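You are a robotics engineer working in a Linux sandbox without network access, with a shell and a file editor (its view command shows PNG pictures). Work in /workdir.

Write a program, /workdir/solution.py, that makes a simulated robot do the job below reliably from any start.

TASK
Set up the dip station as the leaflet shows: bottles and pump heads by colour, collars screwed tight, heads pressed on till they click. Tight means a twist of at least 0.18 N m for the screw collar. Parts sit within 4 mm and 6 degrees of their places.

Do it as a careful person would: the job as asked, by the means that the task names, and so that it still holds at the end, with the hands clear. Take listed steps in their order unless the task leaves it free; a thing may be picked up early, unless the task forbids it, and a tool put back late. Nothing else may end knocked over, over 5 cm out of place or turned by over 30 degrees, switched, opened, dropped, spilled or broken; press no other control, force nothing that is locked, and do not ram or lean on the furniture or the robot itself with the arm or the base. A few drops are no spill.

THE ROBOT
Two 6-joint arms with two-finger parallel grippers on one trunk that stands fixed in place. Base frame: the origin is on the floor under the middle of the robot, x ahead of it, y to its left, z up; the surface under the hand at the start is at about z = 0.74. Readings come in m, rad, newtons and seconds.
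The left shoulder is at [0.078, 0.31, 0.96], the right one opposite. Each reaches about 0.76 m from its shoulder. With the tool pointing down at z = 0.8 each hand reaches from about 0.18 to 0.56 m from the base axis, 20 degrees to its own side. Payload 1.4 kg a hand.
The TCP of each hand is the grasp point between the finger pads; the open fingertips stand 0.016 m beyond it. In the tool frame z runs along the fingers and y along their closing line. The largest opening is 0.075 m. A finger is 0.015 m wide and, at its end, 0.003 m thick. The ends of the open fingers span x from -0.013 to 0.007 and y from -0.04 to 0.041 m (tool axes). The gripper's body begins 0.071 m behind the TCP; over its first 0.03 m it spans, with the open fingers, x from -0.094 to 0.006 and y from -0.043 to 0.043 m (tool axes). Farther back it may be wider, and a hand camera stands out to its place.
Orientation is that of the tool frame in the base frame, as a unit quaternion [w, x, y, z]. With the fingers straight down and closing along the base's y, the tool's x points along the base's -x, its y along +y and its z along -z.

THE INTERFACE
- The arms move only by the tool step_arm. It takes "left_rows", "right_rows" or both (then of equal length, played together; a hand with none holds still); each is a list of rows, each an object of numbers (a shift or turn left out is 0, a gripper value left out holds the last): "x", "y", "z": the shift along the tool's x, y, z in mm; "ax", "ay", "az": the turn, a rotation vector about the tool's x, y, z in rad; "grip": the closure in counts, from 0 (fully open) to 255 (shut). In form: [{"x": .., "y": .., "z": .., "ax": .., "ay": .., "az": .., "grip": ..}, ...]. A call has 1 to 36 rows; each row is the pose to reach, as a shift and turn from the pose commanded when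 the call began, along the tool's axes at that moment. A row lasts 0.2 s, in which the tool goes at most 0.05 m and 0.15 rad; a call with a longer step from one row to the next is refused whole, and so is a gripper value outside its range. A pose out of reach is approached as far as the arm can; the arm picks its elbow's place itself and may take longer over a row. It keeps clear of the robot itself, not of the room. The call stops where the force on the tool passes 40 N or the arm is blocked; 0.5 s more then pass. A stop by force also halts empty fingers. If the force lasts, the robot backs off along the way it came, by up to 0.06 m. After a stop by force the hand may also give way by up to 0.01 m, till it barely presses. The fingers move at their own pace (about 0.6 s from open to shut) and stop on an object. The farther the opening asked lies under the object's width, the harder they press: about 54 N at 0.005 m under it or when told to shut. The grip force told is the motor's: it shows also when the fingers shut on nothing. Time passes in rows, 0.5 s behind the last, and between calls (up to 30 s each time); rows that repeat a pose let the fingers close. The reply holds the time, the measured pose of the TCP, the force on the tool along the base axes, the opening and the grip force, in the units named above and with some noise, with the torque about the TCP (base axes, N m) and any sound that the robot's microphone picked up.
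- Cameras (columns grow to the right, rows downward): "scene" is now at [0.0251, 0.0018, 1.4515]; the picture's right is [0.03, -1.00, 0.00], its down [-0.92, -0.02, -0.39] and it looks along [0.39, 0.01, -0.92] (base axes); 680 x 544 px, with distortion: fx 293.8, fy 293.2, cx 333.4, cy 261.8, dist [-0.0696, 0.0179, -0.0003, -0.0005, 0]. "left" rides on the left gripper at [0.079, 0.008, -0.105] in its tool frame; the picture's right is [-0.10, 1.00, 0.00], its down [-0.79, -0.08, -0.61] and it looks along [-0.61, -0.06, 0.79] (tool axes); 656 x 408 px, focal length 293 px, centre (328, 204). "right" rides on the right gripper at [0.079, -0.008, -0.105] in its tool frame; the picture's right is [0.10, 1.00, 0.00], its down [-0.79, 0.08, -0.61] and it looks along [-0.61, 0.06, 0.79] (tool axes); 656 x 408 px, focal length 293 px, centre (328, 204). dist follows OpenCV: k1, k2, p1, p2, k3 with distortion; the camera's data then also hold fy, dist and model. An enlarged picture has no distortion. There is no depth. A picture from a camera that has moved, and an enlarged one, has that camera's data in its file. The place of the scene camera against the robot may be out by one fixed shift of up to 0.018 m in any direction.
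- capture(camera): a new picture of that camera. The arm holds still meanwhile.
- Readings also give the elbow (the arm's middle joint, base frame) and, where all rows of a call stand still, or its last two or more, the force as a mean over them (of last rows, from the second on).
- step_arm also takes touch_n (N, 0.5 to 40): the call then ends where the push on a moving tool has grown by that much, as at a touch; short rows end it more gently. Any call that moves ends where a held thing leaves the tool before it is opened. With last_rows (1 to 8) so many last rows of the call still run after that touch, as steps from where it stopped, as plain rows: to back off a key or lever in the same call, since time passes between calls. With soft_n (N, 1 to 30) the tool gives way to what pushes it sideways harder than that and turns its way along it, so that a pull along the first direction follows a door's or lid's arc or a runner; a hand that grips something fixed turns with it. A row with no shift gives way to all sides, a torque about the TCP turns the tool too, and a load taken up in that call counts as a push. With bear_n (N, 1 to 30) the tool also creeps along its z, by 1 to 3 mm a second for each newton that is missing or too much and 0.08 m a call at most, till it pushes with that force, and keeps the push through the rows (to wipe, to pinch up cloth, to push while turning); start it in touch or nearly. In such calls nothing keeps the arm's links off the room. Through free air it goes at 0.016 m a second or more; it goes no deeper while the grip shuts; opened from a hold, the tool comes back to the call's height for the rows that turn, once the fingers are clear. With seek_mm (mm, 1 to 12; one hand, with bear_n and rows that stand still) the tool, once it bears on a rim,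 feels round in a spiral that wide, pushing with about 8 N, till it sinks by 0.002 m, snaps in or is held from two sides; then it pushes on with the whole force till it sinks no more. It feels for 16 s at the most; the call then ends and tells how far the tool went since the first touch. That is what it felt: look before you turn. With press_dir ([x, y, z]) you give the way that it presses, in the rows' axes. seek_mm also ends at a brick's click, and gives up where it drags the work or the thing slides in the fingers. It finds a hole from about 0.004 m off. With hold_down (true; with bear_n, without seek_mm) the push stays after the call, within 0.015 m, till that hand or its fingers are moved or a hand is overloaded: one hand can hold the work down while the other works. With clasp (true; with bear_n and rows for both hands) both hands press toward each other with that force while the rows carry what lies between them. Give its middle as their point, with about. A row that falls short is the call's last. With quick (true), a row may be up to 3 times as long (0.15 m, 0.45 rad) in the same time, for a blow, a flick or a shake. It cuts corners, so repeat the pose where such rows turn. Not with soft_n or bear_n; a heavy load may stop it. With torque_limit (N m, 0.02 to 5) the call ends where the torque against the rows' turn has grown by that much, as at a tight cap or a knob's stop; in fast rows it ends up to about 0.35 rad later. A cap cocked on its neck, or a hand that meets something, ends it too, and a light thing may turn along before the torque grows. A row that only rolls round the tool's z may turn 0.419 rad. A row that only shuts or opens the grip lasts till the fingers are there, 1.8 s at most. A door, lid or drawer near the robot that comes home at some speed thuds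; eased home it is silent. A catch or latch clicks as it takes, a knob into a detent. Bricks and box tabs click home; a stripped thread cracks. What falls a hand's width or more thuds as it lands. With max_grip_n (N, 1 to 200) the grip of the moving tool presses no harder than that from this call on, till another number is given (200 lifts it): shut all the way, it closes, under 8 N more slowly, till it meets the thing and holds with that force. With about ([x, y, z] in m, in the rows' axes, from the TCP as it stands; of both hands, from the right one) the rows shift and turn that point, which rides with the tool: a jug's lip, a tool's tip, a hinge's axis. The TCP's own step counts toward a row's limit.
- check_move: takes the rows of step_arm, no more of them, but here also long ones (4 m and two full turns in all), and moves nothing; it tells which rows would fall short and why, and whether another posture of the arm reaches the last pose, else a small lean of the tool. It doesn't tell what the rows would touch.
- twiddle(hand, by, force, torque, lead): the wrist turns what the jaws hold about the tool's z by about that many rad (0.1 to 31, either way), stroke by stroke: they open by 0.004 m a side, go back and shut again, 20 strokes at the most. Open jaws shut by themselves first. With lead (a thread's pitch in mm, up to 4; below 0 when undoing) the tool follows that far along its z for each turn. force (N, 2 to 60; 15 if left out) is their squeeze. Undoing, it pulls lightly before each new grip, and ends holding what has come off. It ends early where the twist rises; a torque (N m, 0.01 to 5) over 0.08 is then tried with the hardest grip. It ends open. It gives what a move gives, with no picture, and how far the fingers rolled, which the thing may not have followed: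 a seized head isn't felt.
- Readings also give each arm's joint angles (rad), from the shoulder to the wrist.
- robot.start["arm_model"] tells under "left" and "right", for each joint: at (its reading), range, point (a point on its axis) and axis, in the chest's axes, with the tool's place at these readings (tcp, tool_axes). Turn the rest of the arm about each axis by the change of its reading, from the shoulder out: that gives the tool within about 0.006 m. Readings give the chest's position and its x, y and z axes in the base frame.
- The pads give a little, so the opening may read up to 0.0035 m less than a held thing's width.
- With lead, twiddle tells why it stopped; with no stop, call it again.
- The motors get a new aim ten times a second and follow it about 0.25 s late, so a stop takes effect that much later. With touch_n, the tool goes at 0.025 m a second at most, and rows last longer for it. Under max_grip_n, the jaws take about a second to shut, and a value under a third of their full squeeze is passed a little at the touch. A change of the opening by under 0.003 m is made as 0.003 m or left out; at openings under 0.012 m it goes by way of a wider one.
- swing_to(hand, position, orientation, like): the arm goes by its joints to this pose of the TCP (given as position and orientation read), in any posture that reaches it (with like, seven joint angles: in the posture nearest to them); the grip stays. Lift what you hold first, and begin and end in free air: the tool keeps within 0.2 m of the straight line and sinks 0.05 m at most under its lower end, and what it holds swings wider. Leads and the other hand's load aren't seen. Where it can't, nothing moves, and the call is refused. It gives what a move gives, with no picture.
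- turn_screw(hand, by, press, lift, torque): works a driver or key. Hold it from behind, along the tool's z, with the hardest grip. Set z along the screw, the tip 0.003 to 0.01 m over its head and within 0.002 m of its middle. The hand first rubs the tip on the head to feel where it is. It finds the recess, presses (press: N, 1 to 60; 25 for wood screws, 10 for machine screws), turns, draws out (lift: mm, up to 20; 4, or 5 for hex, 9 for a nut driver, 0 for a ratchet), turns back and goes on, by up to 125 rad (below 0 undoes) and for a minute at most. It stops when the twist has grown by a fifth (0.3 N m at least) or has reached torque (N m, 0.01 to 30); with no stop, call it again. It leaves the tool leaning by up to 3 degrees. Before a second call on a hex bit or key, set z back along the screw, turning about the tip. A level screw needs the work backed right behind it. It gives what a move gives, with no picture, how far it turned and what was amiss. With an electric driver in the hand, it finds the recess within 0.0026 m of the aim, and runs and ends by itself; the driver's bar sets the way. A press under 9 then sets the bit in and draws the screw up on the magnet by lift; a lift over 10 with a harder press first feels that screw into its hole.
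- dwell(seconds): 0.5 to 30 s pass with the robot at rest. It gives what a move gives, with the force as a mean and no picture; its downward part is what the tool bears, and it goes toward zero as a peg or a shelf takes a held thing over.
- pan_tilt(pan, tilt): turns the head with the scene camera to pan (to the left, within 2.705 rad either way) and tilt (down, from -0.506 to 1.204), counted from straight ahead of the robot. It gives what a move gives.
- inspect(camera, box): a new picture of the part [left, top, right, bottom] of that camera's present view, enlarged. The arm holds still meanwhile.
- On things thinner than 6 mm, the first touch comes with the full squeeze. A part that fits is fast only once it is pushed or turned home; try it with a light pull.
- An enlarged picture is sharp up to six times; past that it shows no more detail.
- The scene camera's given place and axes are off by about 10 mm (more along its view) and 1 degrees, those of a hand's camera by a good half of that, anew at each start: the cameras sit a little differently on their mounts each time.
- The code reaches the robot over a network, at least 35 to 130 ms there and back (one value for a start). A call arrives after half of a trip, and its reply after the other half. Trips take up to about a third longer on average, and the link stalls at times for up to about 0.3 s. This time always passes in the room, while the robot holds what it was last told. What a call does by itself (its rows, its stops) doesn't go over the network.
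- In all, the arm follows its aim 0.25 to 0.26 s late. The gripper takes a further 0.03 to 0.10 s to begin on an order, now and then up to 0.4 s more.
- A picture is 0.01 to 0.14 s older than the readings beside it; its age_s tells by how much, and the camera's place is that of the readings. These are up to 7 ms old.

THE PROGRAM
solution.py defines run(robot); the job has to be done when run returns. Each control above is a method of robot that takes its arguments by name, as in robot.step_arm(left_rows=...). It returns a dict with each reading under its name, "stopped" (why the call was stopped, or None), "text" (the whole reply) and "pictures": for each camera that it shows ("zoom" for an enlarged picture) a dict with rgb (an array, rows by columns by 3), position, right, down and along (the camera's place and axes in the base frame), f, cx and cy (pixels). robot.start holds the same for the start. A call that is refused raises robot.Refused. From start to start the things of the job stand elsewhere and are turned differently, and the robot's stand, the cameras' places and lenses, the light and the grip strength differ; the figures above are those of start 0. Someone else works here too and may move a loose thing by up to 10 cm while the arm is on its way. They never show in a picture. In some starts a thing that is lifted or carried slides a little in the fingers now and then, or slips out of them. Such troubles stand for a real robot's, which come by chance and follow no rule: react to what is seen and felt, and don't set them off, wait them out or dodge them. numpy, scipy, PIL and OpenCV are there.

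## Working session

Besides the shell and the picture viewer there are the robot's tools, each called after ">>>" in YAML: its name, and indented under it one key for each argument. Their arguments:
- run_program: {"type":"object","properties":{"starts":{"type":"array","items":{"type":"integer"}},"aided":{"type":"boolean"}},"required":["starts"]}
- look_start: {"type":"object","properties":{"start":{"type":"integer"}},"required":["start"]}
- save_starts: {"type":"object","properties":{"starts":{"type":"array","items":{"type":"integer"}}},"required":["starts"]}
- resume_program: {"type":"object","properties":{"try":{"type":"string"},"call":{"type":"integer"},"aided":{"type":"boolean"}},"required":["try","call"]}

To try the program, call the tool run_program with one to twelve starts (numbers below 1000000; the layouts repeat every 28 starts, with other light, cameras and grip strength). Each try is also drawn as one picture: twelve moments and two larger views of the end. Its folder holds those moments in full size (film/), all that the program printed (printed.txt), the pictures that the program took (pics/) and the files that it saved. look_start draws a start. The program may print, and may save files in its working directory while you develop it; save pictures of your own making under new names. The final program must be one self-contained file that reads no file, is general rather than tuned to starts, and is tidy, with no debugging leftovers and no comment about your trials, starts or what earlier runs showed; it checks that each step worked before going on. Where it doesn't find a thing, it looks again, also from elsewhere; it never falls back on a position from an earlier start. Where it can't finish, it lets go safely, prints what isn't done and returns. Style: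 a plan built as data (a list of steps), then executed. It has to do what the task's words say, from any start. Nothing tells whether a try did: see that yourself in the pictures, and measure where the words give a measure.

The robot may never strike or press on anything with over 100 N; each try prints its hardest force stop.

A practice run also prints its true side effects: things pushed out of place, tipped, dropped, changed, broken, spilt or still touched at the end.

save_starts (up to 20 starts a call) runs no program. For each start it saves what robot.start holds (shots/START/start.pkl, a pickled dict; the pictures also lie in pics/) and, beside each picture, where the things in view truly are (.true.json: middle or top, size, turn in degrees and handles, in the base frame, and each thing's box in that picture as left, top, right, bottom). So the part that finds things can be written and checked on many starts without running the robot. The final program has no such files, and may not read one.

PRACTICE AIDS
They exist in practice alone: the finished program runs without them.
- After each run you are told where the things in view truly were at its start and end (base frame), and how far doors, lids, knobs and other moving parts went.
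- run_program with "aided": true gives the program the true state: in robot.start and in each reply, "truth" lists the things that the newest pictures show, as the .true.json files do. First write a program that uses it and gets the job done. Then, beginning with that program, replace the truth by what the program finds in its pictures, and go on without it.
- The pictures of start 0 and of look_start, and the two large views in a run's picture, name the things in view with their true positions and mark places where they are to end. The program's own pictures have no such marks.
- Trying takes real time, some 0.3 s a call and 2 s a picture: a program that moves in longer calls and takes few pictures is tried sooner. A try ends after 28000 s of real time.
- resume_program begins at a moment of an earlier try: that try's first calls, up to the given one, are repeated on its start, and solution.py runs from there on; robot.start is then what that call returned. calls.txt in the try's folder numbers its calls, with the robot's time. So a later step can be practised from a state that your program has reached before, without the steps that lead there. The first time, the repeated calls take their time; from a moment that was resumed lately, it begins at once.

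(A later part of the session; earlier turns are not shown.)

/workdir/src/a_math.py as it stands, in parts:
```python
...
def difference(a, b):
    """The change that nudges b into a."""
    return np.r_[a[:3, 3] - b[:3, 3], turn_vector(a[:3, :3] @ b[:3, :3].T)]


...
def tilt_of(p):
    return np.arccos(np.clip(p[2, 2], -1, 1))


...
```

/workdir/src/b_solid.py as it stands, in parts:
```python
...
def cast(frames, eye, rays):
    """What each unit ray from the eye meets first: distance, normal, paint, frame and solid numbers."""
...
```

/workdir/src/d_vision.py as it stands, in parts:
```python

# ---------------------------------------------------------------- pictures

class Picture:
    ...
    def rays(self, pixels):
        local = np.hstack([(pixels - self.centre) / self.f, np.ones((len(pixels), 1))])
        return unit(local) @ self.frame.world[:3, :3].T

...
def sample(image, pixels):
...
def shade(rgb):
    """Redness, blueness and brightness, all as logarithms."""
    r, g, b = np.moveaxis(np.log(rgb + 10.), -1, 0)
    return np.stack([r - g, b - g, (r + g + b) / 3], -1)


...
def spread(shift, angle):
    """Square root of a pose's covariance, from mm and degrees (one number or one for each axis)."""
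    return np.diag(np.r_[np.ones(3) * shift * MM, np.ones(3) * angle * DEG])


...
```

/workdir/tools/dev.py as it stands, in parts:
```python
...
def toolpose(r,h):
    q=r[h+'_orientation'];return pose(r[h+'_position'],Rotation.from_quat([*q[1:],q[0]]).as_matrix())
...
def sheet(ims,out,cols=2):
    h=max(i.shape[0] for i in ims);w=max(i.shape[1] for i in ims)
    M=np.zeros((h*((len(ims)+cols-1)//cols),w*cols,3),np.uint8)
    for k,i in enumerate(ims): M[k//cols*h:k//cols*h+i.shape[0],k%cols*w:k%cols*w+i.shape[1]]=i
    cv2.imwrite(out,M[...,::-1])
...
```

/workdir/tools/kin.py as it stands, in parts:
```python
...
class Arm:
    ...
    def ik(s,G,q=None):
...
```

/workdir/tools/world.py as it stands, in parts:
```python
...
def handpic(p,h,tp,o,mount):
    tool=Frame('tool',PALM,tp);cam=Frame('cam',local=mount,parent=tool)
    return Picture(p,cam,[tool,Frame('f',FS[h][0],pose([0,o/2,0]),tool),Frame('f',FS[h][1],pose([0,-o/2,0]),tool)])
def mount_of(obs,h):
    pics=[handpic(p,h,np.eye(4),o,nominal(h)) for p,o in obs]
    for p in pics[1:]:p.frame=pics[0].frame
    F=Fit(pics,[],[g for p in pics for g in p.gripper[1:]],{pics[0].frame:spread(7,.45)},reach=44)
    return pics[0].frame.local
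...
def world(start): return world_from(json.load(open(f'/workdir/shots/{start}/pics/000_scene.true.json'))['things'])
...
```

```bash
cd /workdir && cat > /tmp/a1.py <<'EOF'
exec(open('/workdir/tools/world.py').read())
import matplotlib
EOF
python /tmp/a1.py; cat > /tmp/a1.py <<'EOF'
exec(open('/workdir/tools/world.py').read())
for s in (0,8):
    D=pickle.load(open(f'runs/006_start{s}/log.pkl','rb'));L=D['log'];A=kin.Arm(D['start'],'right')
    for e in L:
        r=e['r'];q=np.array(r['right_joint angles'])[A.J];qc,_=A.ik(e['cmd'],q)
        e['q']=q;e['qc2']=qc
        if e['tag']!='j':print(e['tag'],e.get('lean'),e['cmd'][2,3].round(3),difference(toolpose(r,'right'),e['cmd'])/U,'dq',((q-qc)*1000).round(),r['right_force'],r['right_torque'],(r['stopped'] or '')[:30])
    for j in range(6):
        E=[e for e in L if e.get('j')==j];q0=E[-1]['qc'][j]
        print(j,'cmd ',[int(round((e['qc'][j]-q0)*1000)) for e in E]);print(j,'read',[int(round((e['q'][j]-q0)*1000)) for e in E])
print(L[5]['r'])
EOF
python /tmp/a1.py
```

```text
start None 1.02 [0. 0. 0. 0. 0. 0.] dq [-0.  2. -3.  1. -0. -0.] [1.7, 0.0, -0.5] [-0.04, -0.01, 0.01] 
hold None 1.02 [0. 0. 0. 0. 0. 0.] dq [-0.  2. -3.  1. -0. -0.] [-0.2, -0.4, -0.1] [0.0, 0.0, 0.01] 
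go None 0.98 [-3.8   1.1  -2.1  -0.39  1.01  0.49] dq [ 3. -5. -1. 25. -7. -3.] [-2.3, -0.9, 0.6] [0.0, 0.04, 0.03] 
hold None 0.98 [-3.3   0.9  -1.2  -0.3   0.86  0.4 ] dq [ 3. -5. -1. 21. -5. -3.] [-2.1, -0.5, 0.3] [-0.03, 0.04, 0.03] 
go None 0.9 [-1.    1.2   0.7   0.18  0.28 -0.27] dq [ 4. -4.  1. 10.  7.  3.] [-2.3, 0.6, 0.5] [-0.01, 0.0, -0.06] 
go None 0.83 [-1.7  -1.3   0.4   0.34  0.61 -0.23] dq [-3. -5. -5. 25.  0.  0.] [0.0, 0.7, 1.5] [0.03, 0.03, -0.03] 
down 60 0.826 [-0.7  -1.    0.7   0.25  0.42 -0.11] dq [-1. -4. -7. 20.  0.  0.] [0.7, 0.2, 0.8] [-0.02, 0.06, -0.01] 
down 60 0.822 [-1.3  -1.2   0.5   0.27  0.52 -0.12] dq [-3. -4. -3. 18.  0.  0.] [-0.1, -0.8, 1.6] [0.04, 0.0, -0.02] 
down 60 0.818 [-1.3  -0.9   0.7   0.27  0.52 -0.12] dq [-3. -5. -5. 18.  0.  0.] [0.4, 0.1, 2.2] [-0.01, 0.03, -0.03] 
down 60 0.814 [-1.1  -0.3   0.5   0.25  0.42 -0.11] dq [-1. -7. -1. 15.  0.  0.] [-0.4, 0.0, 2.1] [-0.01, 0.05, 0.01] 
down 60 0.81 [-1.3  -0.4   0.4   0.25  0.42 -0.11] dq [-1. -6. -2. 15.  0.  0.] [0.5, 0.4, 1.5] [0.01, 0.04, -0.05] 
down 60 0.806 [-1.9  -0.5   0.9   0.25  0.42 -0.11] dq [-3. -8.  0. 15.  0.  0.] [0.1, -0.1, 1.5] [0.01, 0.04, -0.02] 
down 60 0.802 [-1.6   0.2   0.2   0.25  0.42 -0.11] dq [-1. -6.  0. 14.  0.  0.] [-1.0, 0.8, 1.1] [0.02, 0.02, 0.04] 
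down 60 0.798 [-1.7   0.5   0.9   0.25  0.42 -0.11] dq [-1. -9.  0. 18.  0.  0.] [-1.1, 0.0, 1.0] [0.01, 0.06, 0.03] 
down 60 0.794 [-1.7   0.6   0.3   0.2   0.43 -0.01] dq [-1. -8.  3. 13.  0.  0.] [-0.1, 0.3, 0.9] [0.02, 0.03, 0.01] 
down 60 0.79 [-2.1   0.7  -0.5   0.37  0.5  -0.06] dq [-1. -6.  3. 12.  0.  0.] [0.1, -0.5, 1.5] [0.02, 0.02, -0.01] 
down 60 0.786 [-2.    0.7   0.3   0.29  0.42  0.05] dq [ 1. -8.  4. 13.  0.  0.] [0.6, 0.3, 0.8] [0.01, 0.04, 0.03] 
down 60 0.782 [-2.5   0.3   0.    0.25  0.42 -0.11] dq [-1. -7.  5. 12.  0.  0.] [-0.6, -0.1, 0.9] [-0.03, 0.04, -0.01] 
down 60 0.778 [-2.7   0.4  -1.    0.3   0.67 -0.11] dq [-1. -5.  5. 13.  0.  0.] [-1.8, 0.9, 1.5] [0.0, -0.01, 0.0] 
down 60 0.774 [-1.4   1.    0.9   0.27  0.26  0.04] dq [-1. -8.  5.  7. -2.  2.] [-3.4, 0.3, 4.5] [0.07, 0.02, 0.05] 
down 60 0.77 [ 1.3   0.4   3.9   0.32 -0.79  0.32] dq [ -3.  -8.   3.  -4. -14.   5.] [-5.2, 0.5, 7.4] [0.2, 0.0, 0.13] 
down 60 0.766 [ 2.    0.2   6.9   0.31 -0.89  0.33] dq [ -3. -17.   4.   1. -14.   5.] [-9.4, 2.5, 16.5] [0.68, 1.18, 0.22] 
down 60 0.762 [ 2.9   0.3  11.5   0.67 -1.11  0.54] dq [ -5. -33.   3.  16. -21.   9.] [-7.5, 2.8, 12.1] [0.3, 0.92, 0.04] stopped in row 3 (right hand):
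go None 0.9 [ 2.5  -1.6   8.7   0.49 -1.34  0.34] dq [ -8. -10. -10.   3. -19.   9.] [-0.6, -0.6, -1.3] [0.0, -0.04, -0.08] 
go None 0.9 [ 3.2  -1.1  12.4   0.52 -1.83  0.53] dq [-10. -19. -11.   4. -30.   3.] [-2.4, 0.7, -0.5] [0.0, -0.07, 0.04] 
go None 0.83 [ 0.    2.3  10.    1.2  -0.43  0.71] dq [ -6. -25.  -7.  33. -30.   3.] [0.6, 0.0, 0.2] [0.01, 0.03, 0.05] 
down 45 0.826 [ 1.3   1.6  10.4   1.03 -0.77  0.67] dq [ -6. -22.  -9.  30. -30.   3.] [-0.1, 0.5, 1.9] [-0.01, 0.01, 0.04] 
down 45 0.822 [ 0.9   1.1   9.8   1.15 -0.69  0.7 ] dq [ -6. -21. -10.  27. -30.   3.] [0.3, 0.2, 0.8] [0.02, 0.02, -0.01] 
down 45 0.818 [ 0.    1.9   9.3   1.2  -0.43  0.71] dq [ -6. -23.  -7.  33. -30.   3.] [-1.9, 0.7, 0.6] [0.04, 0.01, 0.05] 
down 45 0.814 [ 0.7   1.2  11.4   1.15 -0.69  0.7 ] dq [ -6. -26.  -8.  33. -30.   1.] [0.0, -0.5, 1.0] [0.0, -0.01, 0.0] 
down 45 0.81 [ 1.    1.6  10.7   1.15 -0.69  0.7 ] dq [ -6. -26.  -8.  32. -30.   1.] [0.0, -0.4, 1.1] [0.04, 0.03, 0.03] 
down 45 0.806 [ 1.1   1.5  10.4   1.15 -0.69  0.7 ] dq [ -6. -24. -10.  31. -30.   1.] [-0.1, 0.0, 1.1] [0.04, -0.01, -0.01] 
down 45 0.802 [ 1.2   2.   10.3   1.11 -0.68  0.81] dq [ -6. -27.  -5.  29. -30.   1.] [-0.1, -0.1, 0.0] [0.0, -0.01, 0.0] 
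down 45 0.798 [ 0.3   2.4  10.2   1.14 -0.53  0.82] dq [ -5. -26.  -2.  29. -30.   1.] [-0.8, 0.7, 0.9] [0.03, 0.04, 0.02] 
down 45 0.794 [ 0.9   1.8  10.5   1.11 -0.68  0.81] dq [ -6. -27.  -4.  29. -30.   1.] [-0.4, 0.1, 1.6] [0.01, 0.0, 0.0] 
down 45 0.79 [ 0.6   1.3  10.8   1.15 -0.69  0.7 ] dq [ -6. -28.  -3.  30. -30.   1.] [-0.8, 0.7, 1.0] [0.02, 0.01, 0.03] 
down 45 0.786 [ 1.    1.8  10.3   1.11 -0.68  0.81] dq [ -5. -27.  -5.  30. -30.   1.] [-0.4, -0.4, 1.0] [-0.01, 0.01, 0.03] 
down 45 0.782 [ 1.4   1.7  10.5   1.11 -0.68  0.81] dq [ -5. -26.  -6.  31. -30.   1.] [-0.5, 1.1, 0.8] [0.02, 0.05, 0.0] 
down 45 0.778 [ 0.9   2.3  10.    1.14 -0.53  0.82] dq [ -5. -28.  -4.  30. -30.   1.] [-0.7, 0.9, 0.4] [0.05, 0.01, -0.01] 
down 45 0.774 [ 1.2   1.8  10.8   1.11 -0.68  0.81] dq [ -5. -28.  -5.  30. -30.   1.] [-0.4, -0.2, 1.7] [0.05, 0.03, -0.01] 
down 45 0.77 [ 1.1   1.9  11.8   1.09 -0.78  0.81] dq [ -5. -33.  -2.  32. -30.   1.] [-0.7, 0.7, 0.8] [0.03, 0.0, 0.03] 
down 45 0.766 [ 0.7   2.2  10.6   1.14 -0.53  0.82] dq [ -5. -30.   1.  28. -30.   1.] [-0.5, -0.1, 1.7] [0.05, -0.02, 0.01] 
down 45 0.762 [ 0.9   2.2  10.8   1.11 -0.68  0.81] dq [ -5. -29.   1.  30. -30.   1.] [-0.7, 0.2, 1.5] [0.04, 0.01, 0.0] 
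down 45 0.758 [ 0.7   1.8  13.2   0.74 -0.61  0.53] dq [ -5. -38.   2.  33. -22.   1.] [-3.5, 1.1, 8.1] [-0.22, 0.14, -0.16] 
down 45 0.754 [ 0.3   0.8  15.4   0.69 -0.5   0.38] dq [ -5. -44.   2.  40. -18.   1.] [-12.1, 5.5, 20.1] [-0.11, 0.23, -0.13] 
down 45 0.75 [ 0.8   1.1  17.9   0.84 -0.26  0.42] dq [ -3. -51.  -5.  58. -18.   1.] [-17.8, 8.9, 29.1] [-0.12, 0.36, -0.09] 
go None 0.9 [ 3.2  -0.7   7.6   0.44 -0.97  0.18] dq [ -5.  -6. -16.   8. -16.   3.] [0.0, 1.2, -1.1] [-0.03, -0.06, -0.01] 
0 cmd  [4, 8, 12, 16, 20, 24, 20, 16, 12, 8, 4, 0, -4, -8, -12, -16, -20, -24, -20, -16, -12, -8, -4, 0]
0 read [5, 7, 12, 16, 21, 24, 19, 21, 12, 10, 5, 2, -4, -5, -12, -14, -19, -25, -21, -16, -11, -7, -4, 0]
1 cmd  [4, 8, 12, 16, 20, 24, 20, 16, 12, 8, 4, 0, -4, -8, -12, -16, -20, -24, -20, -16, -12, -8, -4, 0]
1 read [-1, 2, 6, 11, 13, 18, 18, 16, 15, 15, 9, 6, 2, 1, -6, -8, -12, -15, -15, -15, -13, -13, -8, -1]
2 cmd  [4, 8, 12, 16, 20, 24, 20, 16, 12, 8, 4, 0, -4, -8, -12, -16, -20, -24, -20, -16, -12, -8, -4, 0]
2 read [1, 11, 10, 13, 17, 22, 22, 13, 11, 6, 6, -3, -3, -10, -16, -16, -25, -25, -23, -13, -10, -10, -1, 1]
3 cmd  [8, 16, 24, 32, 40, 48, 40, 32, 24, 16, 8, 0, -8, -16, -24, -32, -40, -48, -40, -32, -24, -16, -8, 0]
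3 read [2, 4, 7, 14, 32, 33, 35, 33, 33, 33, 26, 16, 7, 2, -2, -17, -26, -33, -36, -38, -38, -31, -24, -15]
4 cmd  [8, 16, 24, 32, 40, 48, 40, 32, 24, 16, 8, 0, -8, -16, -24, -32, -40, -48, -40, -32, -24, -16, -8, 0]
4 read [-1, 9, 9, 20, 32, 32, 32, 30, 28, 25, 11, 11, -1, -5, -17, -21, -33, -38, -38, -38, -36, -26, -24, -15]
5 cmd  [8, 16, 24, 32, 40, 48, 40, 32, 24, 16, 8, 0, -8, -16, -24, -32, -40, -48, -40, -32, -24, -16, -8, 0]
5 read [2, 7, 14, 23, 30, 39, 40, 39, 30, 25, 18, 9, 0, -7, -15, -28, -28, -38, -40, -36, -29, -24, -17, -8]
start None 1.019 [0. 0. 0. 0. 0. 0.] dq [-1. -1.  1. -2.  0.  0.] [0.1, -0.2, 0.0] [0.0, -0.02, -0.01] 
hold None 1.019 [ 0.  -0.1  0.   0.   0.   0. ] dq [-1. -1.  1. -2.  0.  0.] [0.2, -0.1, -0.3] [-0.01, 0.02, 0.0] 
go None 0.98 [-2.9   0.3  -2.6  -0.44  0.93  0.6 ] dq [-0. -1. -2. 19. -9. -5.] [-2.4, -1.7, -0.2] [-0.04, 0.02, 0.02] 
hold None 0.98 [-2.3   0.2  -1.7  -0.3   0.7   0.66] dq [-0. -1. -2. 16. -7. -5.] [-2.0, -1.0, -0.1] [-0.02, 0.01, 0.06] 
go None 0.9 [-3.2   0.2  -0.5   0.35  0.45 -0.74] dq [ 1. -8.  3. 14.  9.  9.] [-0.9, 0.9, 0.6] [0.0, 0.0, -0.05] 
go None 0.83 [-2.4  -0.2  -0.4   0.44  0.43 -0.68] dq [-1. -6.  1. 14.  7.  7.] [0.6, 0.5, 1.5] [0.0, 0.05, 0.0] 
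down 60 0.826 [-2.1  -0.8  -0.4   0.33  0.35 -0.73] dq [-1. -3.  2. 11.  7.  7.] [-0.3, 0.9, 1.4] [0.04, 0.04, -0.03] 
down 60 0.822 [-1.8  -0.8   0.4   0.27  0.36 -0.63] dq [-1. -6.  2. 11.  7.  7.] [-0.5, -0.3, 0.0] [0.03, -0.01, -0.02] 
down 60 0.818 [-2.2  -0.6   0.3   0.27  0.36 -0.63] dq [-1. -7.  2. 10.  5.  7.] [0.4, 0.4, 1.5] [0.0, 0.02, -0.02] 
down 60 0.814 [-1.6   0.    0.3   0.37  0.34 -0.57] dq [-1. -8.  1. 12.  5.  7.] [0.5, -0.1, 1.9] [0.03, 0.04, -0.01] 
down 60 0.81 [-2.1  -0.9   0.    0.39  0.44 -0.58] dq [-1. -5.  0. 12.  5.  7.] [-0.7, 0.6, 0.7] [0.03, 0.02, 0.01] 
down 60 0.806 [-2.7  -0.3  -0.4   0.37  0.34 -0.57] dq [-1. -6.  4. 12.  5.  7.] [0.0, 0.1, 1.0] [0.03, 0.02, 0.0] 
down 60 0.802 [-2.4  -0.5   0.    0.37  0.34 -0.57] dq [-1. -6.  4. 11.  5.  7.] [-1.3, 0.6, 0.9] [0.02, 0.05, -0.03] 
down 60 0.798 [-2.7  -0.2  -0.4   0.4   0.5  -0.57] dq [-1. -6.  2. 14.  5.  7.] [-1.0, 0.6, 0.4] [0.01, -0.03, -0.02] 
down 60 0.794 [-2.2  -0.2   0.    0.37  0.34 -0.57] dq [-1. -7.  2. 11.  5.  7.] [-1.3, -0.1, 1.3] [0.02, 0.03, 0.0] 
down 60 0.79 [-2.7  -0.1  -1.1   0.4   0.5  -0.57] dq [-1. -5.  3. 12.  5.  7.] [-1.2, 0.0, 1.1] [0.0, 0.02, -0.01] 
down 60 0.786 [-2.3  -0.2  -1.    0.4   0.5  -0.57] dq [-1. -3.  2. 11.  5.  7.] [-1.2, 0.2, 1.1] [0.03, -0.02, -0.01] 
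down 60 0.782 [-2.3  -0.4  -0.6   0.39  0.44 -0.58] dq [-1. -5.  3.  9.  5.  7.] [-0.8, 1.0, 1.3] [0.03, 0.01, -0.03] 
down 60 0.778 [-2.9  -0.6  -0.7   0.39  0.44 -0.58] dq [-1. -5.  4.  9.  5.  5.] [-1.2, 0.1, 1.0] [0.02, 0.03, -0.04] 
down 60 0.774 [-3.1   0.4  -1.    0.4   0.5  -0.57] dq [-1. -5.  5.  9.  5.  5.] [-1.2, 0.3, 0.9] [0.02, 0.03, -0.04] 
down 60 0.77 [-2.9  -0.2  -0.6   0.39  0.44 -0.58] dq [-1. -5.  5.  8.  5.  5.] [-1.1, 1.0, 1.3] [0.04, 0.01, -0.01] 
down 60 0.766 [-2.8   0.4  -1.    0.44  0.49 -0.41] dq [-1. -6.  5. 10.  5.  5.] [-1.0, 0.9, 0.1] [0.02, 0.04, -0.02] 
down 60 0.762 [-2.8   0.2   0.5   0.48  0.74 -0.41] dq [ -1. -11.   2.  25.   5.   5.] [-7.5, 0.7, 17.3] [0.93, 2.5, 0.05] 
down 60 0.758 [-2.8   0.1   4.5   0.58  0.98 -0.51] dq [ -1. -28.   3.  42.   5.   5.] [-3.0, 1.8, 11.2] [0.69, 1.83, -0.03] stopped in row 3 (right hand):
go None 0.9 [ 1.2  -0.9   1.4   0.39  0.44 -0.58] dq [  1.   3. -21.  29.   9.   9.] [0.2, 0.1, -0.5] [-0.02, -0.03, 0.02] 
go None 0.9 [ 2.7  -0.8   6.2   0.67 -0.32 -0.41] dq [ -1.  -0. -25.  23.  -4.  14.] [-1.9, 1.9, 0.0] [-0.03, -0.03, -0.04] 
go None 0.83 [-3.    1.5   3.5   1.23  1.14 -0.52] dq [ -1.  -9. -18.  55.  -4.  12.] [-0.4, -0.4, 0.9] [0.03, 0.03, 0.01] 
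down 45 0.826 [-1.7   1.2   4.3   1.12  1.   -0.32] dq [ -1. -10. -21.  53.  -4.  12.] [-0.2, -0.6, 0.5] [-0.01, 0.03, 0.03] 
down 45 0.822 [-2.7   1.4   3.6   1.22  1.09 -0.54] dq [ -1. -10. -18.  50.  -4.  12.] [0.1, 0.4, 0.9] [0.03, 0.01, 0.0] 
down 45 0.818 [-2.5   1.7   3.7   1.06  1.02 -0.47] dq [ -1. -11. -15.  50.  -2.  12.] [0.0, 0.2, 0.0] [0.03, 0.01, 0.01] 
down 45 0.814 [-2.2   1.7   4.    1.06  1.02 -0.47] dq [ -1. -11. -18.  51.  -2.  12.] [0.1, -0.1, 1.2] [0.02, 0.04, 0.0] 
down 45 0.81 [-2.7   1.8   4.4   1.06  1.02 -0.47] dq [ -1. -13. -14.  52.  -2.  12.] [-0.6, -0.4, 1.8] [0.06, 0.02, -0.03] 
down 45 0.806 [-3.4   2.    3.6   1.08  1.12 -0.47] dq [ -1. -14. -11.  51.  -2.  12.] [-0.8, 0.8, 1.0] [0.06, 0.05, 0.03] 
down 45 0.802 [-3.3   1.8   3.9   1.08  1.12 -0.47] dq [ -1. -14. -13.  51.  -2.  12.] [0.1, 0.6, 1.1] [0.05, -0.01, -0.02] 
down 45 0.798 [-3.3   1.9   3.8   1.08  1.12 -0.47] dq [ -1. -14. -11.  52.  -2.  12.] [-1.4, 0.2, 0.4] [0.01, 0.01, 0.02] 
down 45 0.794 [-2.7   1.8   3.6   1.12  1.   -0.32] dq [ -1. -12. -13.  48.  -2.  12.] [-0.2, 0.1, 0.8] [0.01, 0.01, 0.0] 
down 45 0.79 [-3.4   2.    3.4   1.14  1.11 -0.33] dq [ -1. -14. -10.  49.  -2.  12.] [0.4, 0.3, 0.2] [0.03, 0.02, -0.01] 
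down 45 0.786 [-2.5   1.8   3.7   1.01  1.02 -0.36] dq [  1. -13. -12.  47.  -2.  12.] [-1.0, -0.5, 0.7] [0.03, 0.03, 0.01] 
down 45 0.782 [-3.1   2.    3.6   1.12  1.   -0.32] dq [  1. -15. -10.  50.  -2.  12.] [-1.0, -0.1, 1.4] [0.05, 0.02, 0.01] 
down 45 0.778 [-3.1   2.    4.5   1.12  1.   -0.32] dq [ -1. -17. -10.  50.  -2.  10.] [-1.1, -0.6, 1.0] [0.07, 0.04, 0.0] 
down 45 0.774 [-2.8   1.3   4.8   1.01  1.02 -0.36] dq [ -1. -18.  -9.  49.  -2.  10.] [0.2, 0.0, 1.1] [0.03, 0.03, 0.03] 
down 45 0.77 [-3.5   1.6   4.8   1.01  1.02 -0.36] dq [ -1. -20.  -6.  49.  -2.  10.] [-0.4, -0.2, 1.5] [0.03, 0.03, 0.01] 
down 45 0.766 [-3.4   1.7   4.9   1.01  1.02 -0.36] dq [ -1. -19.  -5.  49.  -2.  10.] [0.4, -0.4, 1.3] [0.06, 0.01, 0.03] 
down 45 0.762 [-3.7   2.3   3.9   1.12  1.   -0.32] dq [ -1. -19.  -6.  49.  -2.  10.] [-0.8, 0.2, 1.0] [0.01, 0.03, -0.01] 
down 45 0.758 [-3.7   2.1   4.    1.14  1.15 -0.31] dq [ -1. -17.  -6.  48.  -2.  10.] [-0.5, 1.2, 1.8] [0.01, 0.01, 0.0] 
down 45 0.754 [-3.2   2.2   4.6   0.95  1.03 -0.51] dq [ -1. -19.  -6.  47.  -2.  10.] [-0.2, 0.1, 1.1] [-0.01, -0.01, 0.03] 
down 45 0.75 [-3.6   2.    4.9   0.95  1.03 -0.51] dq [ -1. -22.  -3.  47.  -2.  10.] [0.1, 0.4, 1.4] [0.02, 0.01, 0.01] 
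down 45 0.746 [-4.3   1.    6.3   0.81  1.17 -0.71] dq [ -1. -27.  -2.  53.   3.  10.] [-5.7, 3.7, 8.2] [-0.2, 0.16, -0.15] 
down 45 0.742 [-4.5   0.1   8.9   0.35  1.36 -1.04] dq [  1. -34.  -2.  59.  15.  10.] [-12.4, 7.8, 17.8] [-0.56, 0.31, -0.47] 
down 45 0.738 [-4.7  -0.1  11.6   0.35  1.36 -1.04] dq [  1. -43.  -0.  66.  17.  10.] [-17.2, 10.0, 27.9] [-0.63, 0.38, -0.51] 
go None 0.9 [ 1.5  -2.9   2.4   0.33  0.62 -0.98] dq [ -1.  10. -34.  34.  13.  12.] [-0.1, 0.2, -1.3] [0.0, -0.03, -0.02] 
0 cmd  [4, 8, 12, 16, 20, 24, 20, 16, 12, 8, 4, 0, -4, -8, -12, -16, -20, -24, -20, -16, -12, -8, -4, 0]
0 read [5, 9, 10, 16, 21, 23, 19, 19, 14, 9, 5, 2, -2, -5, -9, -12, -16, -21, -19, -16, -12, -9, -4, 0]
1 cmd  [4, 8, 12, 16, 20, 24, 20, 16, 12, 8, 4, 0, -4, -8, -12, -16, -20, -24, -20, -16, -12, -8, -4, 0]
1 read [1, 2, 6, 11, 13, 18, 18, 16, 16, 15, 9, 8, 4, 1, -3, -8, -12, -15, -15, -15, -13, -12, -6, -5]
2 cmd  [4, 8, 12, 16, 20, 24, 20, 16, 12, 8, 4, 0, -4, -8, -12, -16, -20, -24, -20, -16, -12, -8, -4, 0]
2 read [5, 5, 9, 9, 16, 23, 21, 16, 14, 7, 3, -2, -7, -9, -16, -16, -23, -26, -23, -14, -12, -4, -4, 2]
3 cmd  [8, 16, 24, 32, 40, 48, 40, 32, 24, 16, 8, 0, -8, -16, -24, -32, -40, -48, -40, -32, -24, -16, -8, 0]
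3 read [0, 4, 11, 18, 26, 35, 40, 40, 33, 32, 30, 14, 12, 2, -10, -17, -29, -35, -36, -36, -33, -31, -22, -10]
4 cmd  [8, 16, 24, 32, 40, 48, 40, 32, 24, 16, 8, 0, -8, -16, -24, -32, -40, -48, -40, -32, -24, -16, -8, 0]
4 read [1, 10, 17, 24, 33, 36, 38, 34, 31, 29, 19, 15, 10, -2, -13, -16, -30, -34, -37, -35, -34, -28, -21, -9]
5 cmd  [8, 16, 24, 32, 40, 48, 40, 32, 24, 16, 8, 0, -8, -16, -24, -32, -40, -48, -40, -32, -24, -16, -8, 0]
5 read [0, 5, 9, 25, 30, 33, 35, 35, 35, 26, 18, 7, 4, -5, -14, -24, -26, -40, -40, -36, -35, -29, -19, -12]
{'stopped': None, 'text': "clock: 7.6\nleft_position: [0.2716, 0.4436, 1.0164]\nleft_orientation: [-0.002, -0.004, 1.0, 0.003]\nleft_force: [0.6, 0.5, 0.6]\nleft_torque: [0.03, 0.0, 0.01]\nleft_opening: 0.075\nleft_gripper_force: 0.0\nleft_joint angles: [-0.51, 0.091, 0.0, 1.587, 1.466, 1.576, -0.501]\nleft_elbow: [0.098, 0.321, 1.223]\nright_position: [0.5569, -0.1165, 0.9778]\nright_orientation: [0.523, -0.153, 0.833, 0.094]\nright_force: [-2.2, -1.5, -0.7]\nright_torque: [-0.03, 0.05, 0.0]\nright_opening: 0.075\nright_gripper_force: 0.1\nright_joint angles: [0.353, 0.295, 0.0, 1.883, -0.157, 1.566, -0.007]\nright_elbow: [0.1509, -0.2659, 1.2129]\nright joints allow a turn about the tool's z of: [2.094, -2.094]\nchest position: [0.0002, -0.0001, 0.96]\nchest axes: [[1.0, 0.0, 0.0], [0.0, 1.0, 0.0], [0.0, 0.0, 1.0]]", 'clock': 7.6, 'right_position': [0.5569, -0.1165, 0.9778], 'right_orientation': [0.523, -0.153, 0.833, 0.094], 'right_force': [-2.2, -1.5, -0.7], 'right_torque': [-0.03, 0.05, 0.0], 'right_opening': 0.075, 'right_gripper_force': 0.1, 'right_joint angles': [0.353, 0.295, 0.0, 1.883, -0.157, 1.566, -0.007], 'right_elbow': [0.1509, -0.2659, 1.2129], "right joints allow a turn about the tool's z of": [2.094, -2.094]}Traceback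 (most recent call last):
  File "/tmp/a1.py", line 2, in <module>
    import matplotlib
ModuleNotFoundError: No module named 'matplotlib'
```

```bash
cd /workdir && cat > /tmp/v1.py <<'EOF'
exec(open('/workdir/tools/world.py').read())
D=pickle.load(open('runs/004_start8/log.pkl','rb'));L=D['log']
ims=[np.ascontiguousarray(L[i]['pic']['rgb'][::-1,::-1]) for i in (5,51,78,81,86,59)]
sheet(ims,'view/a.png',2)
for i in (5,51,78,81,86,59): print(i,L[i]['hand'],L[i]['cmd'][:3,3],tilt_of(L[i]['cmd']@np.diag([1,-1,-1,1]))/DEG)
EOF
python /tmp/v1.py
```

```text
Traceback (most recent call last):
  File "/tmp/v1.py", line 5, in <module>
    for i in (5,51,78,81,86,59): print(i,L[i]['hand'],L[i]['cmd'][:3,3],tilt_of(L[i]['cmd']@np.diag([1,-1,-1,1]))/DEG)
                                                      ~~~~~~~~~~~^^^^^^
KeyError: (slice(None, 3, None), 3)
```

View /workdir/view/a.png

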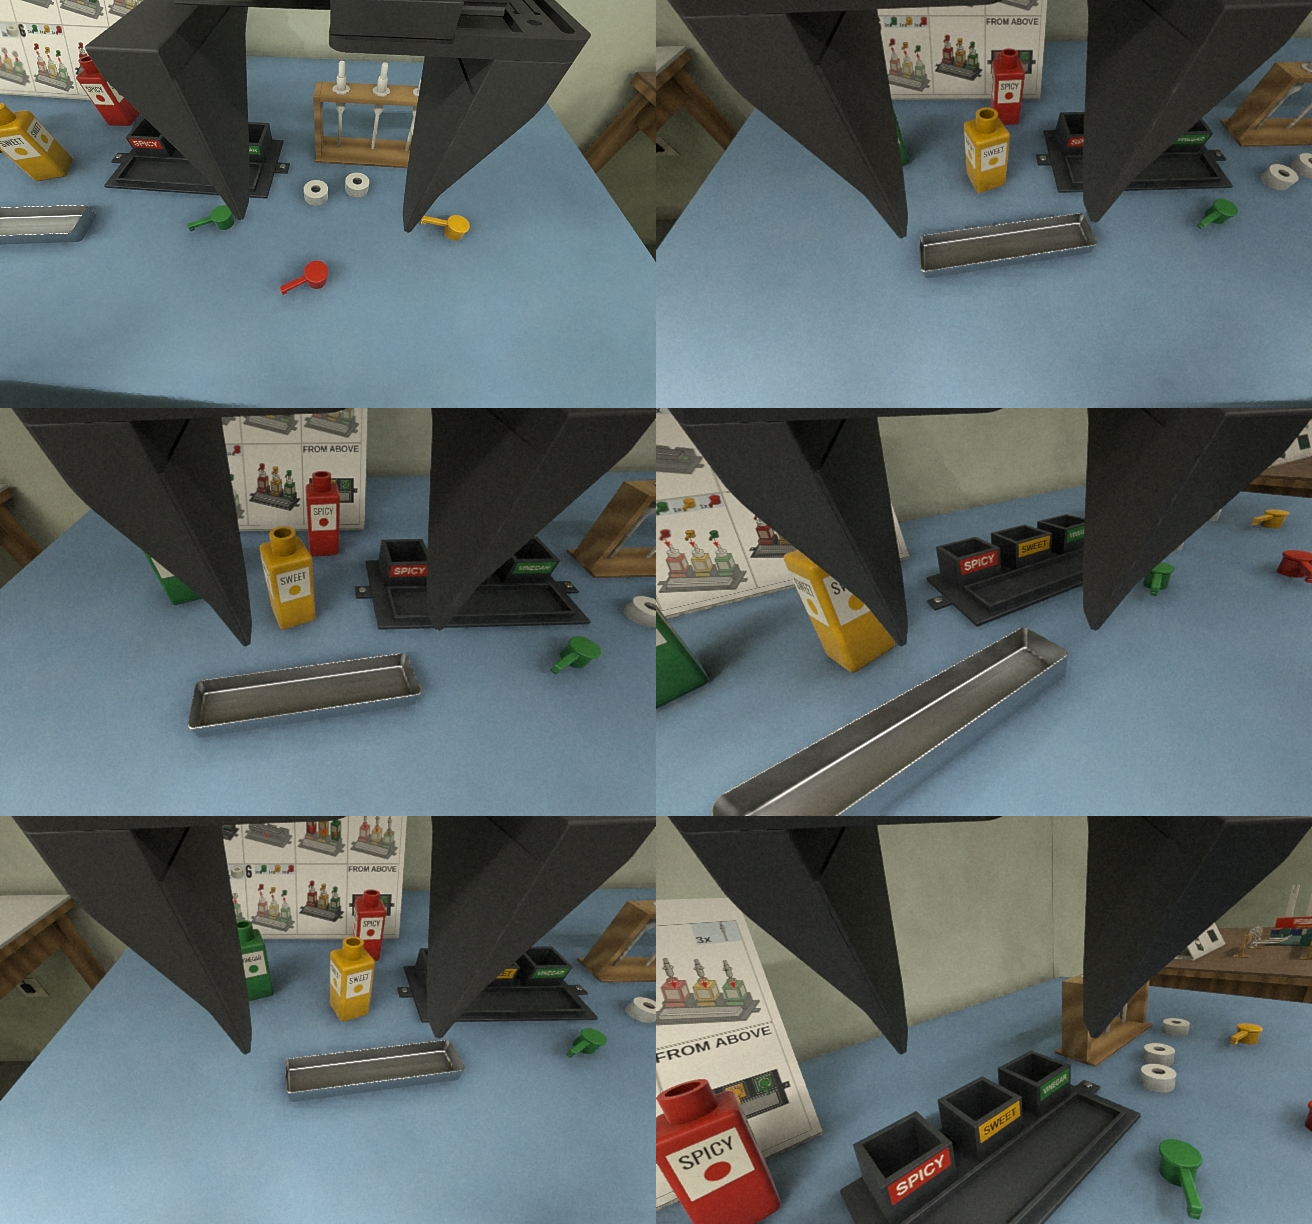

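```bash
cd /workdir && cat > /tmp/c1.py <<'EOF'
exec(open('/workdir/tools/world.py').read())
for s in range(14):
    st=pickle.load(open(f'shots/{s}/start.pkl','rb'));W=world(s)
    for h in('left','right'):
        p=st['pictures'][h];M=mount_of([(p,.075)],h)
        pic=handpic(p,h,toolpose(st,h),.075,M)
        F=Fit([pic],W,W,{pic.gripper[0]:spread(6,3)},reach=50)
        px=np.random.rand(20000,2)*[655,407];pa=cast(W+pic.gripper,pic.frame.position,pic.rays(px))[2]
        ok=np.ones(len(px),bool)
        for dd in([3,0],[-3,0],[0,3],[0,-3]): ok&=cast(W+pic.gripper,pic.frame.position,pic.rays(px+dd))[2]==pa
        sh=shade(sample(pic.rgb,px));o=f'{s:2d} {h[0]} {F.agreement.mean():.2f} f{p["f"]:.0f}{"D" if "dist" in p else ""}'
        for n in('finger','table','white','black','yellow','wood'):
            m=ok&(pa==PAINTS.index(n))
            o+=' |'+n[0]+(' %5.2f %5.2f %3.1f'%tuple(np.median(sh[m],0)) if m.sum()>8 else ' '*16)
        print(o)
EOF
python /tmp/c1.py
```

```text
 0 l 0.77 f293 |f  0.01 -0.03 4.4 |t -0.17  0.13 5.2 |w -0.00 -0.08 5.2 |b -0.03  0.00 4.1 |y                 |w  0.21 -0.36 4.6
 0 r 0.75 f293 |f -0.00 -0.02 4.3 |t -0.18  0.14 5.0 |w  0.03 -0.07 4.9 |b -0.03  0.02 3.9 |y  0.26 -1.28 4.5 |w  0.22 -0.39 4.6
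 1 l 0.75 f293 |f  0.02 -0.04 4.0 |t -0.17  0.12 4.8 |w  0.02 -0.08 4.9 |b -0.02 -0.00 3.8 |y  0.28 -1.29 4.4 |w  0.23 -0.40 4.3
 1 r 0.75 f293 |f  0.00 -0.02 4.4 |t -0.18  0.14 5.1 |w  0.02 -0.05 5.3 |b -0.03  0.02 4.0 |y                 |w  0.22 -0.39 4.8
 2 l 0.74 f293 |f  0.03 -0.00 4.1 |t -0.15  0.15 4.9 |w  0.04 -0.06 5.0 |b  0.00  0.04 3.9 |y  0.29 -1.14 4.5 |w  0.24 -0.37 4.5
 2 r 0.80 f293 |f -0.02  0.02 4.0 |t -0.21  0.18 4.8 |w  0.00 -0.07 4.8 |b -0.06  0.06 3.9 |y  0.25 -1.28 4.2 |w  0.20 -0.36 4.4
 3 l 0.74 f293 |f  0.03 -0.09 4.2 |t -0.16  0.07 5.1 |w  0.04 -0.13 5.3 |b -0.01 -0.06 4.0 |y  0.30 -1.41 4.2 |w  0.23 -0.40 4.4
 3 r 0.74 f293 |f -0.01 -0.06 4.4 |t -0.19  0.10 5.0 |w -0.01 -0.08 5.1 |b -0.05 -0.02 4.0 |y                 |w  0.20 -0.44 4.7
 4 l 0.78 f293 |f  0.05 -0.11 4.1 |t -0.14  0.05 4.9 |w  0.05 -0.14 5.1 |b  0.02 -0.07 4.0 |y  0.30 -1.33 4.5 |w  0.25 -0.46 4.6
 4 r 0.71 f293 |f  0.05 -0.10 4.2 |t -0.14  0.05 4.8 |w  0.05 -0.12 5.0 |b  0.01 -0.06 3.8 |y  0.31 -1.76 4.5 |w  0.25 -0.45 4.5
 5 l 0.81 f293 |f  0.00 -0.04 4.2 |t -0.18  0.12 5.0 |w  0.01 -0.08 5.1 |b -0.03  0.00 4.1 |y  0.26 -1.35 4.7 |w  0.21 -0.40 4.5
 5 r 0.77 f293 |f -0.06  0.00 4.4 |t -0.24  0.15 5.1 |w -0.05 -0.03 5.1 |b -0.09  0.04 4.2 |y  0.19 -1.11 4.5 |w  0.16 -0.38 4.7
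 6 l 0.75 f293 |f -0.02 -0.00 4.2 |t -0.20  0.16 5.0 |w -0.01 -0.04 5.0 |b -0.05  0.04 4.0 |y  0.24 -1.25 4.7 |w  0.20 -0.38 4.4
 6 r 0.78 f293 |f -0.01 -0.00 4.3 |t -0.19  0.15 4.9 |w -0.00 -0.02 5.1 |b -0.04  0.03 3.9 |y  0.25 -1.43 4.6 |w  0.21 -0.38 4.6
 7 l 0.79 f293 |f  0.00 -0.03 4.0 |t -0.18  0.13 4.8 |w -0.02 -0.09 4.9 |b -0.03  0.01 3.7 |y  0.27 -1.23 4.5 |w  0.15 -0.32 4.0
 7 r 0.76 f293 |f -0.02 -0.04 4.3 |t -0.21  0.12 4.9 |w  0.02 -0.15 4.8 |b -0.07  0.00 3.8 |y  0.25 -1.29 4.4 |w  0.19 -0.42 4.7
 8 l 0.74 f293 |f  0.01 -0.09 4.0 |t -0.17  0.08 5.0 |w  0.02 -0.13 4.9 |b -0.02 -0.04 3.8 |y                 |w                
 8 r 0.78 f293 |f -0.01 -0.08 4.2 |t -0.19  0.08 5.0 |w  0.01 -0.11 4.9 |b -0.04 -0.04 3.9 |y  0.26 -1.54 4.6 |w  0.21 -0.45 4.6
 9 l 0.72 f293 |f  0.05 -0.14 4.2 |t -0.12  0.02 5.1 |w  0.04 -0.17 5.2 |b  0.02 -0.11 4.2 |y  0.30 -1.41 4.7 |w  0.26 -0.51 4.7
 9 r 0.73 f293 |f  0.01 -0.12 4.3 |t -0.16  0.04 5.0 |w  0.02 -0.13 5.1 |b -0.01 -0.09 4.1 |y  0.26 -1.35 4.7 |w  0.22 -0.47 4.7
10 l 0.75 f293 |f  0.03 -0.07 4.1 |t -0.16  0.09 4.9 |w  0.02 -0.10 4.8 |b -0.00 -0.03 3.8 |y                 |w  0.23 -0.39 4.2
10 r 0.75 f293 |f -0.05 -0.04 4.4 |t -0.23  0.12 5.0 |w -0.03 -0.07 5.3 |b -0.09  0.00 4.0 |y  0.22 -1.32 4.4 |w  0.17 -0.41 4.7
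11 l 0.74 f293 |f  0.02 -0.05 4.1 |t -0.16  0.11 5.0 |w  0.03 -0.09 5.0 |b -0.01 -0.01 4.0 |y  0.28 -1.33 4.5 |w  0.24 -0.41 4.5
11 r 0.80 f293 |f -0.01 -0.05 4.3 |t -0.19  0.10 5.0 |w  0.01 -0.09 5.1 |b -0.04 -0.02 4.0 |y                 |w  0.20 -0.42 4.6
12 l 0.75 f293 |f  0.05 -0.07 4.3 |t -0.13  0.09 5.2 |w  0.04 -0.11 5.2 |b  0.01 -0.02 4.2 |y  0.24 -1.13 4.9 |w  0.25 -0.43 4.7
12 r 0.74 f293 |f  0.02 -0.05 4.5 |t -0.15  0.11 5.2 |w  0.03 -0.07 5.3 |b -0.01 -0.00 4.2 |y  0.22 -1.24 5.0 |w  0.23 -0.42 4.8
13 l 0.68 f293 |f  0.04 -0.07 4.1 |t -0.15  0.09 4.9 |w  0.05 -0.11 4.9 |b  0.01 -0.03 3.9 |y  0.28 -1.14 4.4 |w  0.24 -0.42 4.4
13 r 0.75 f293 |f  0.04 -0.06 4.2 |t -0.14  0.09 5.0 |w  0.05 -0.10 5.1 |b  0.01 -0.03 4.0 |y  0.30 -1.36 4.3 |w  0.25 -0.44 4.6
```

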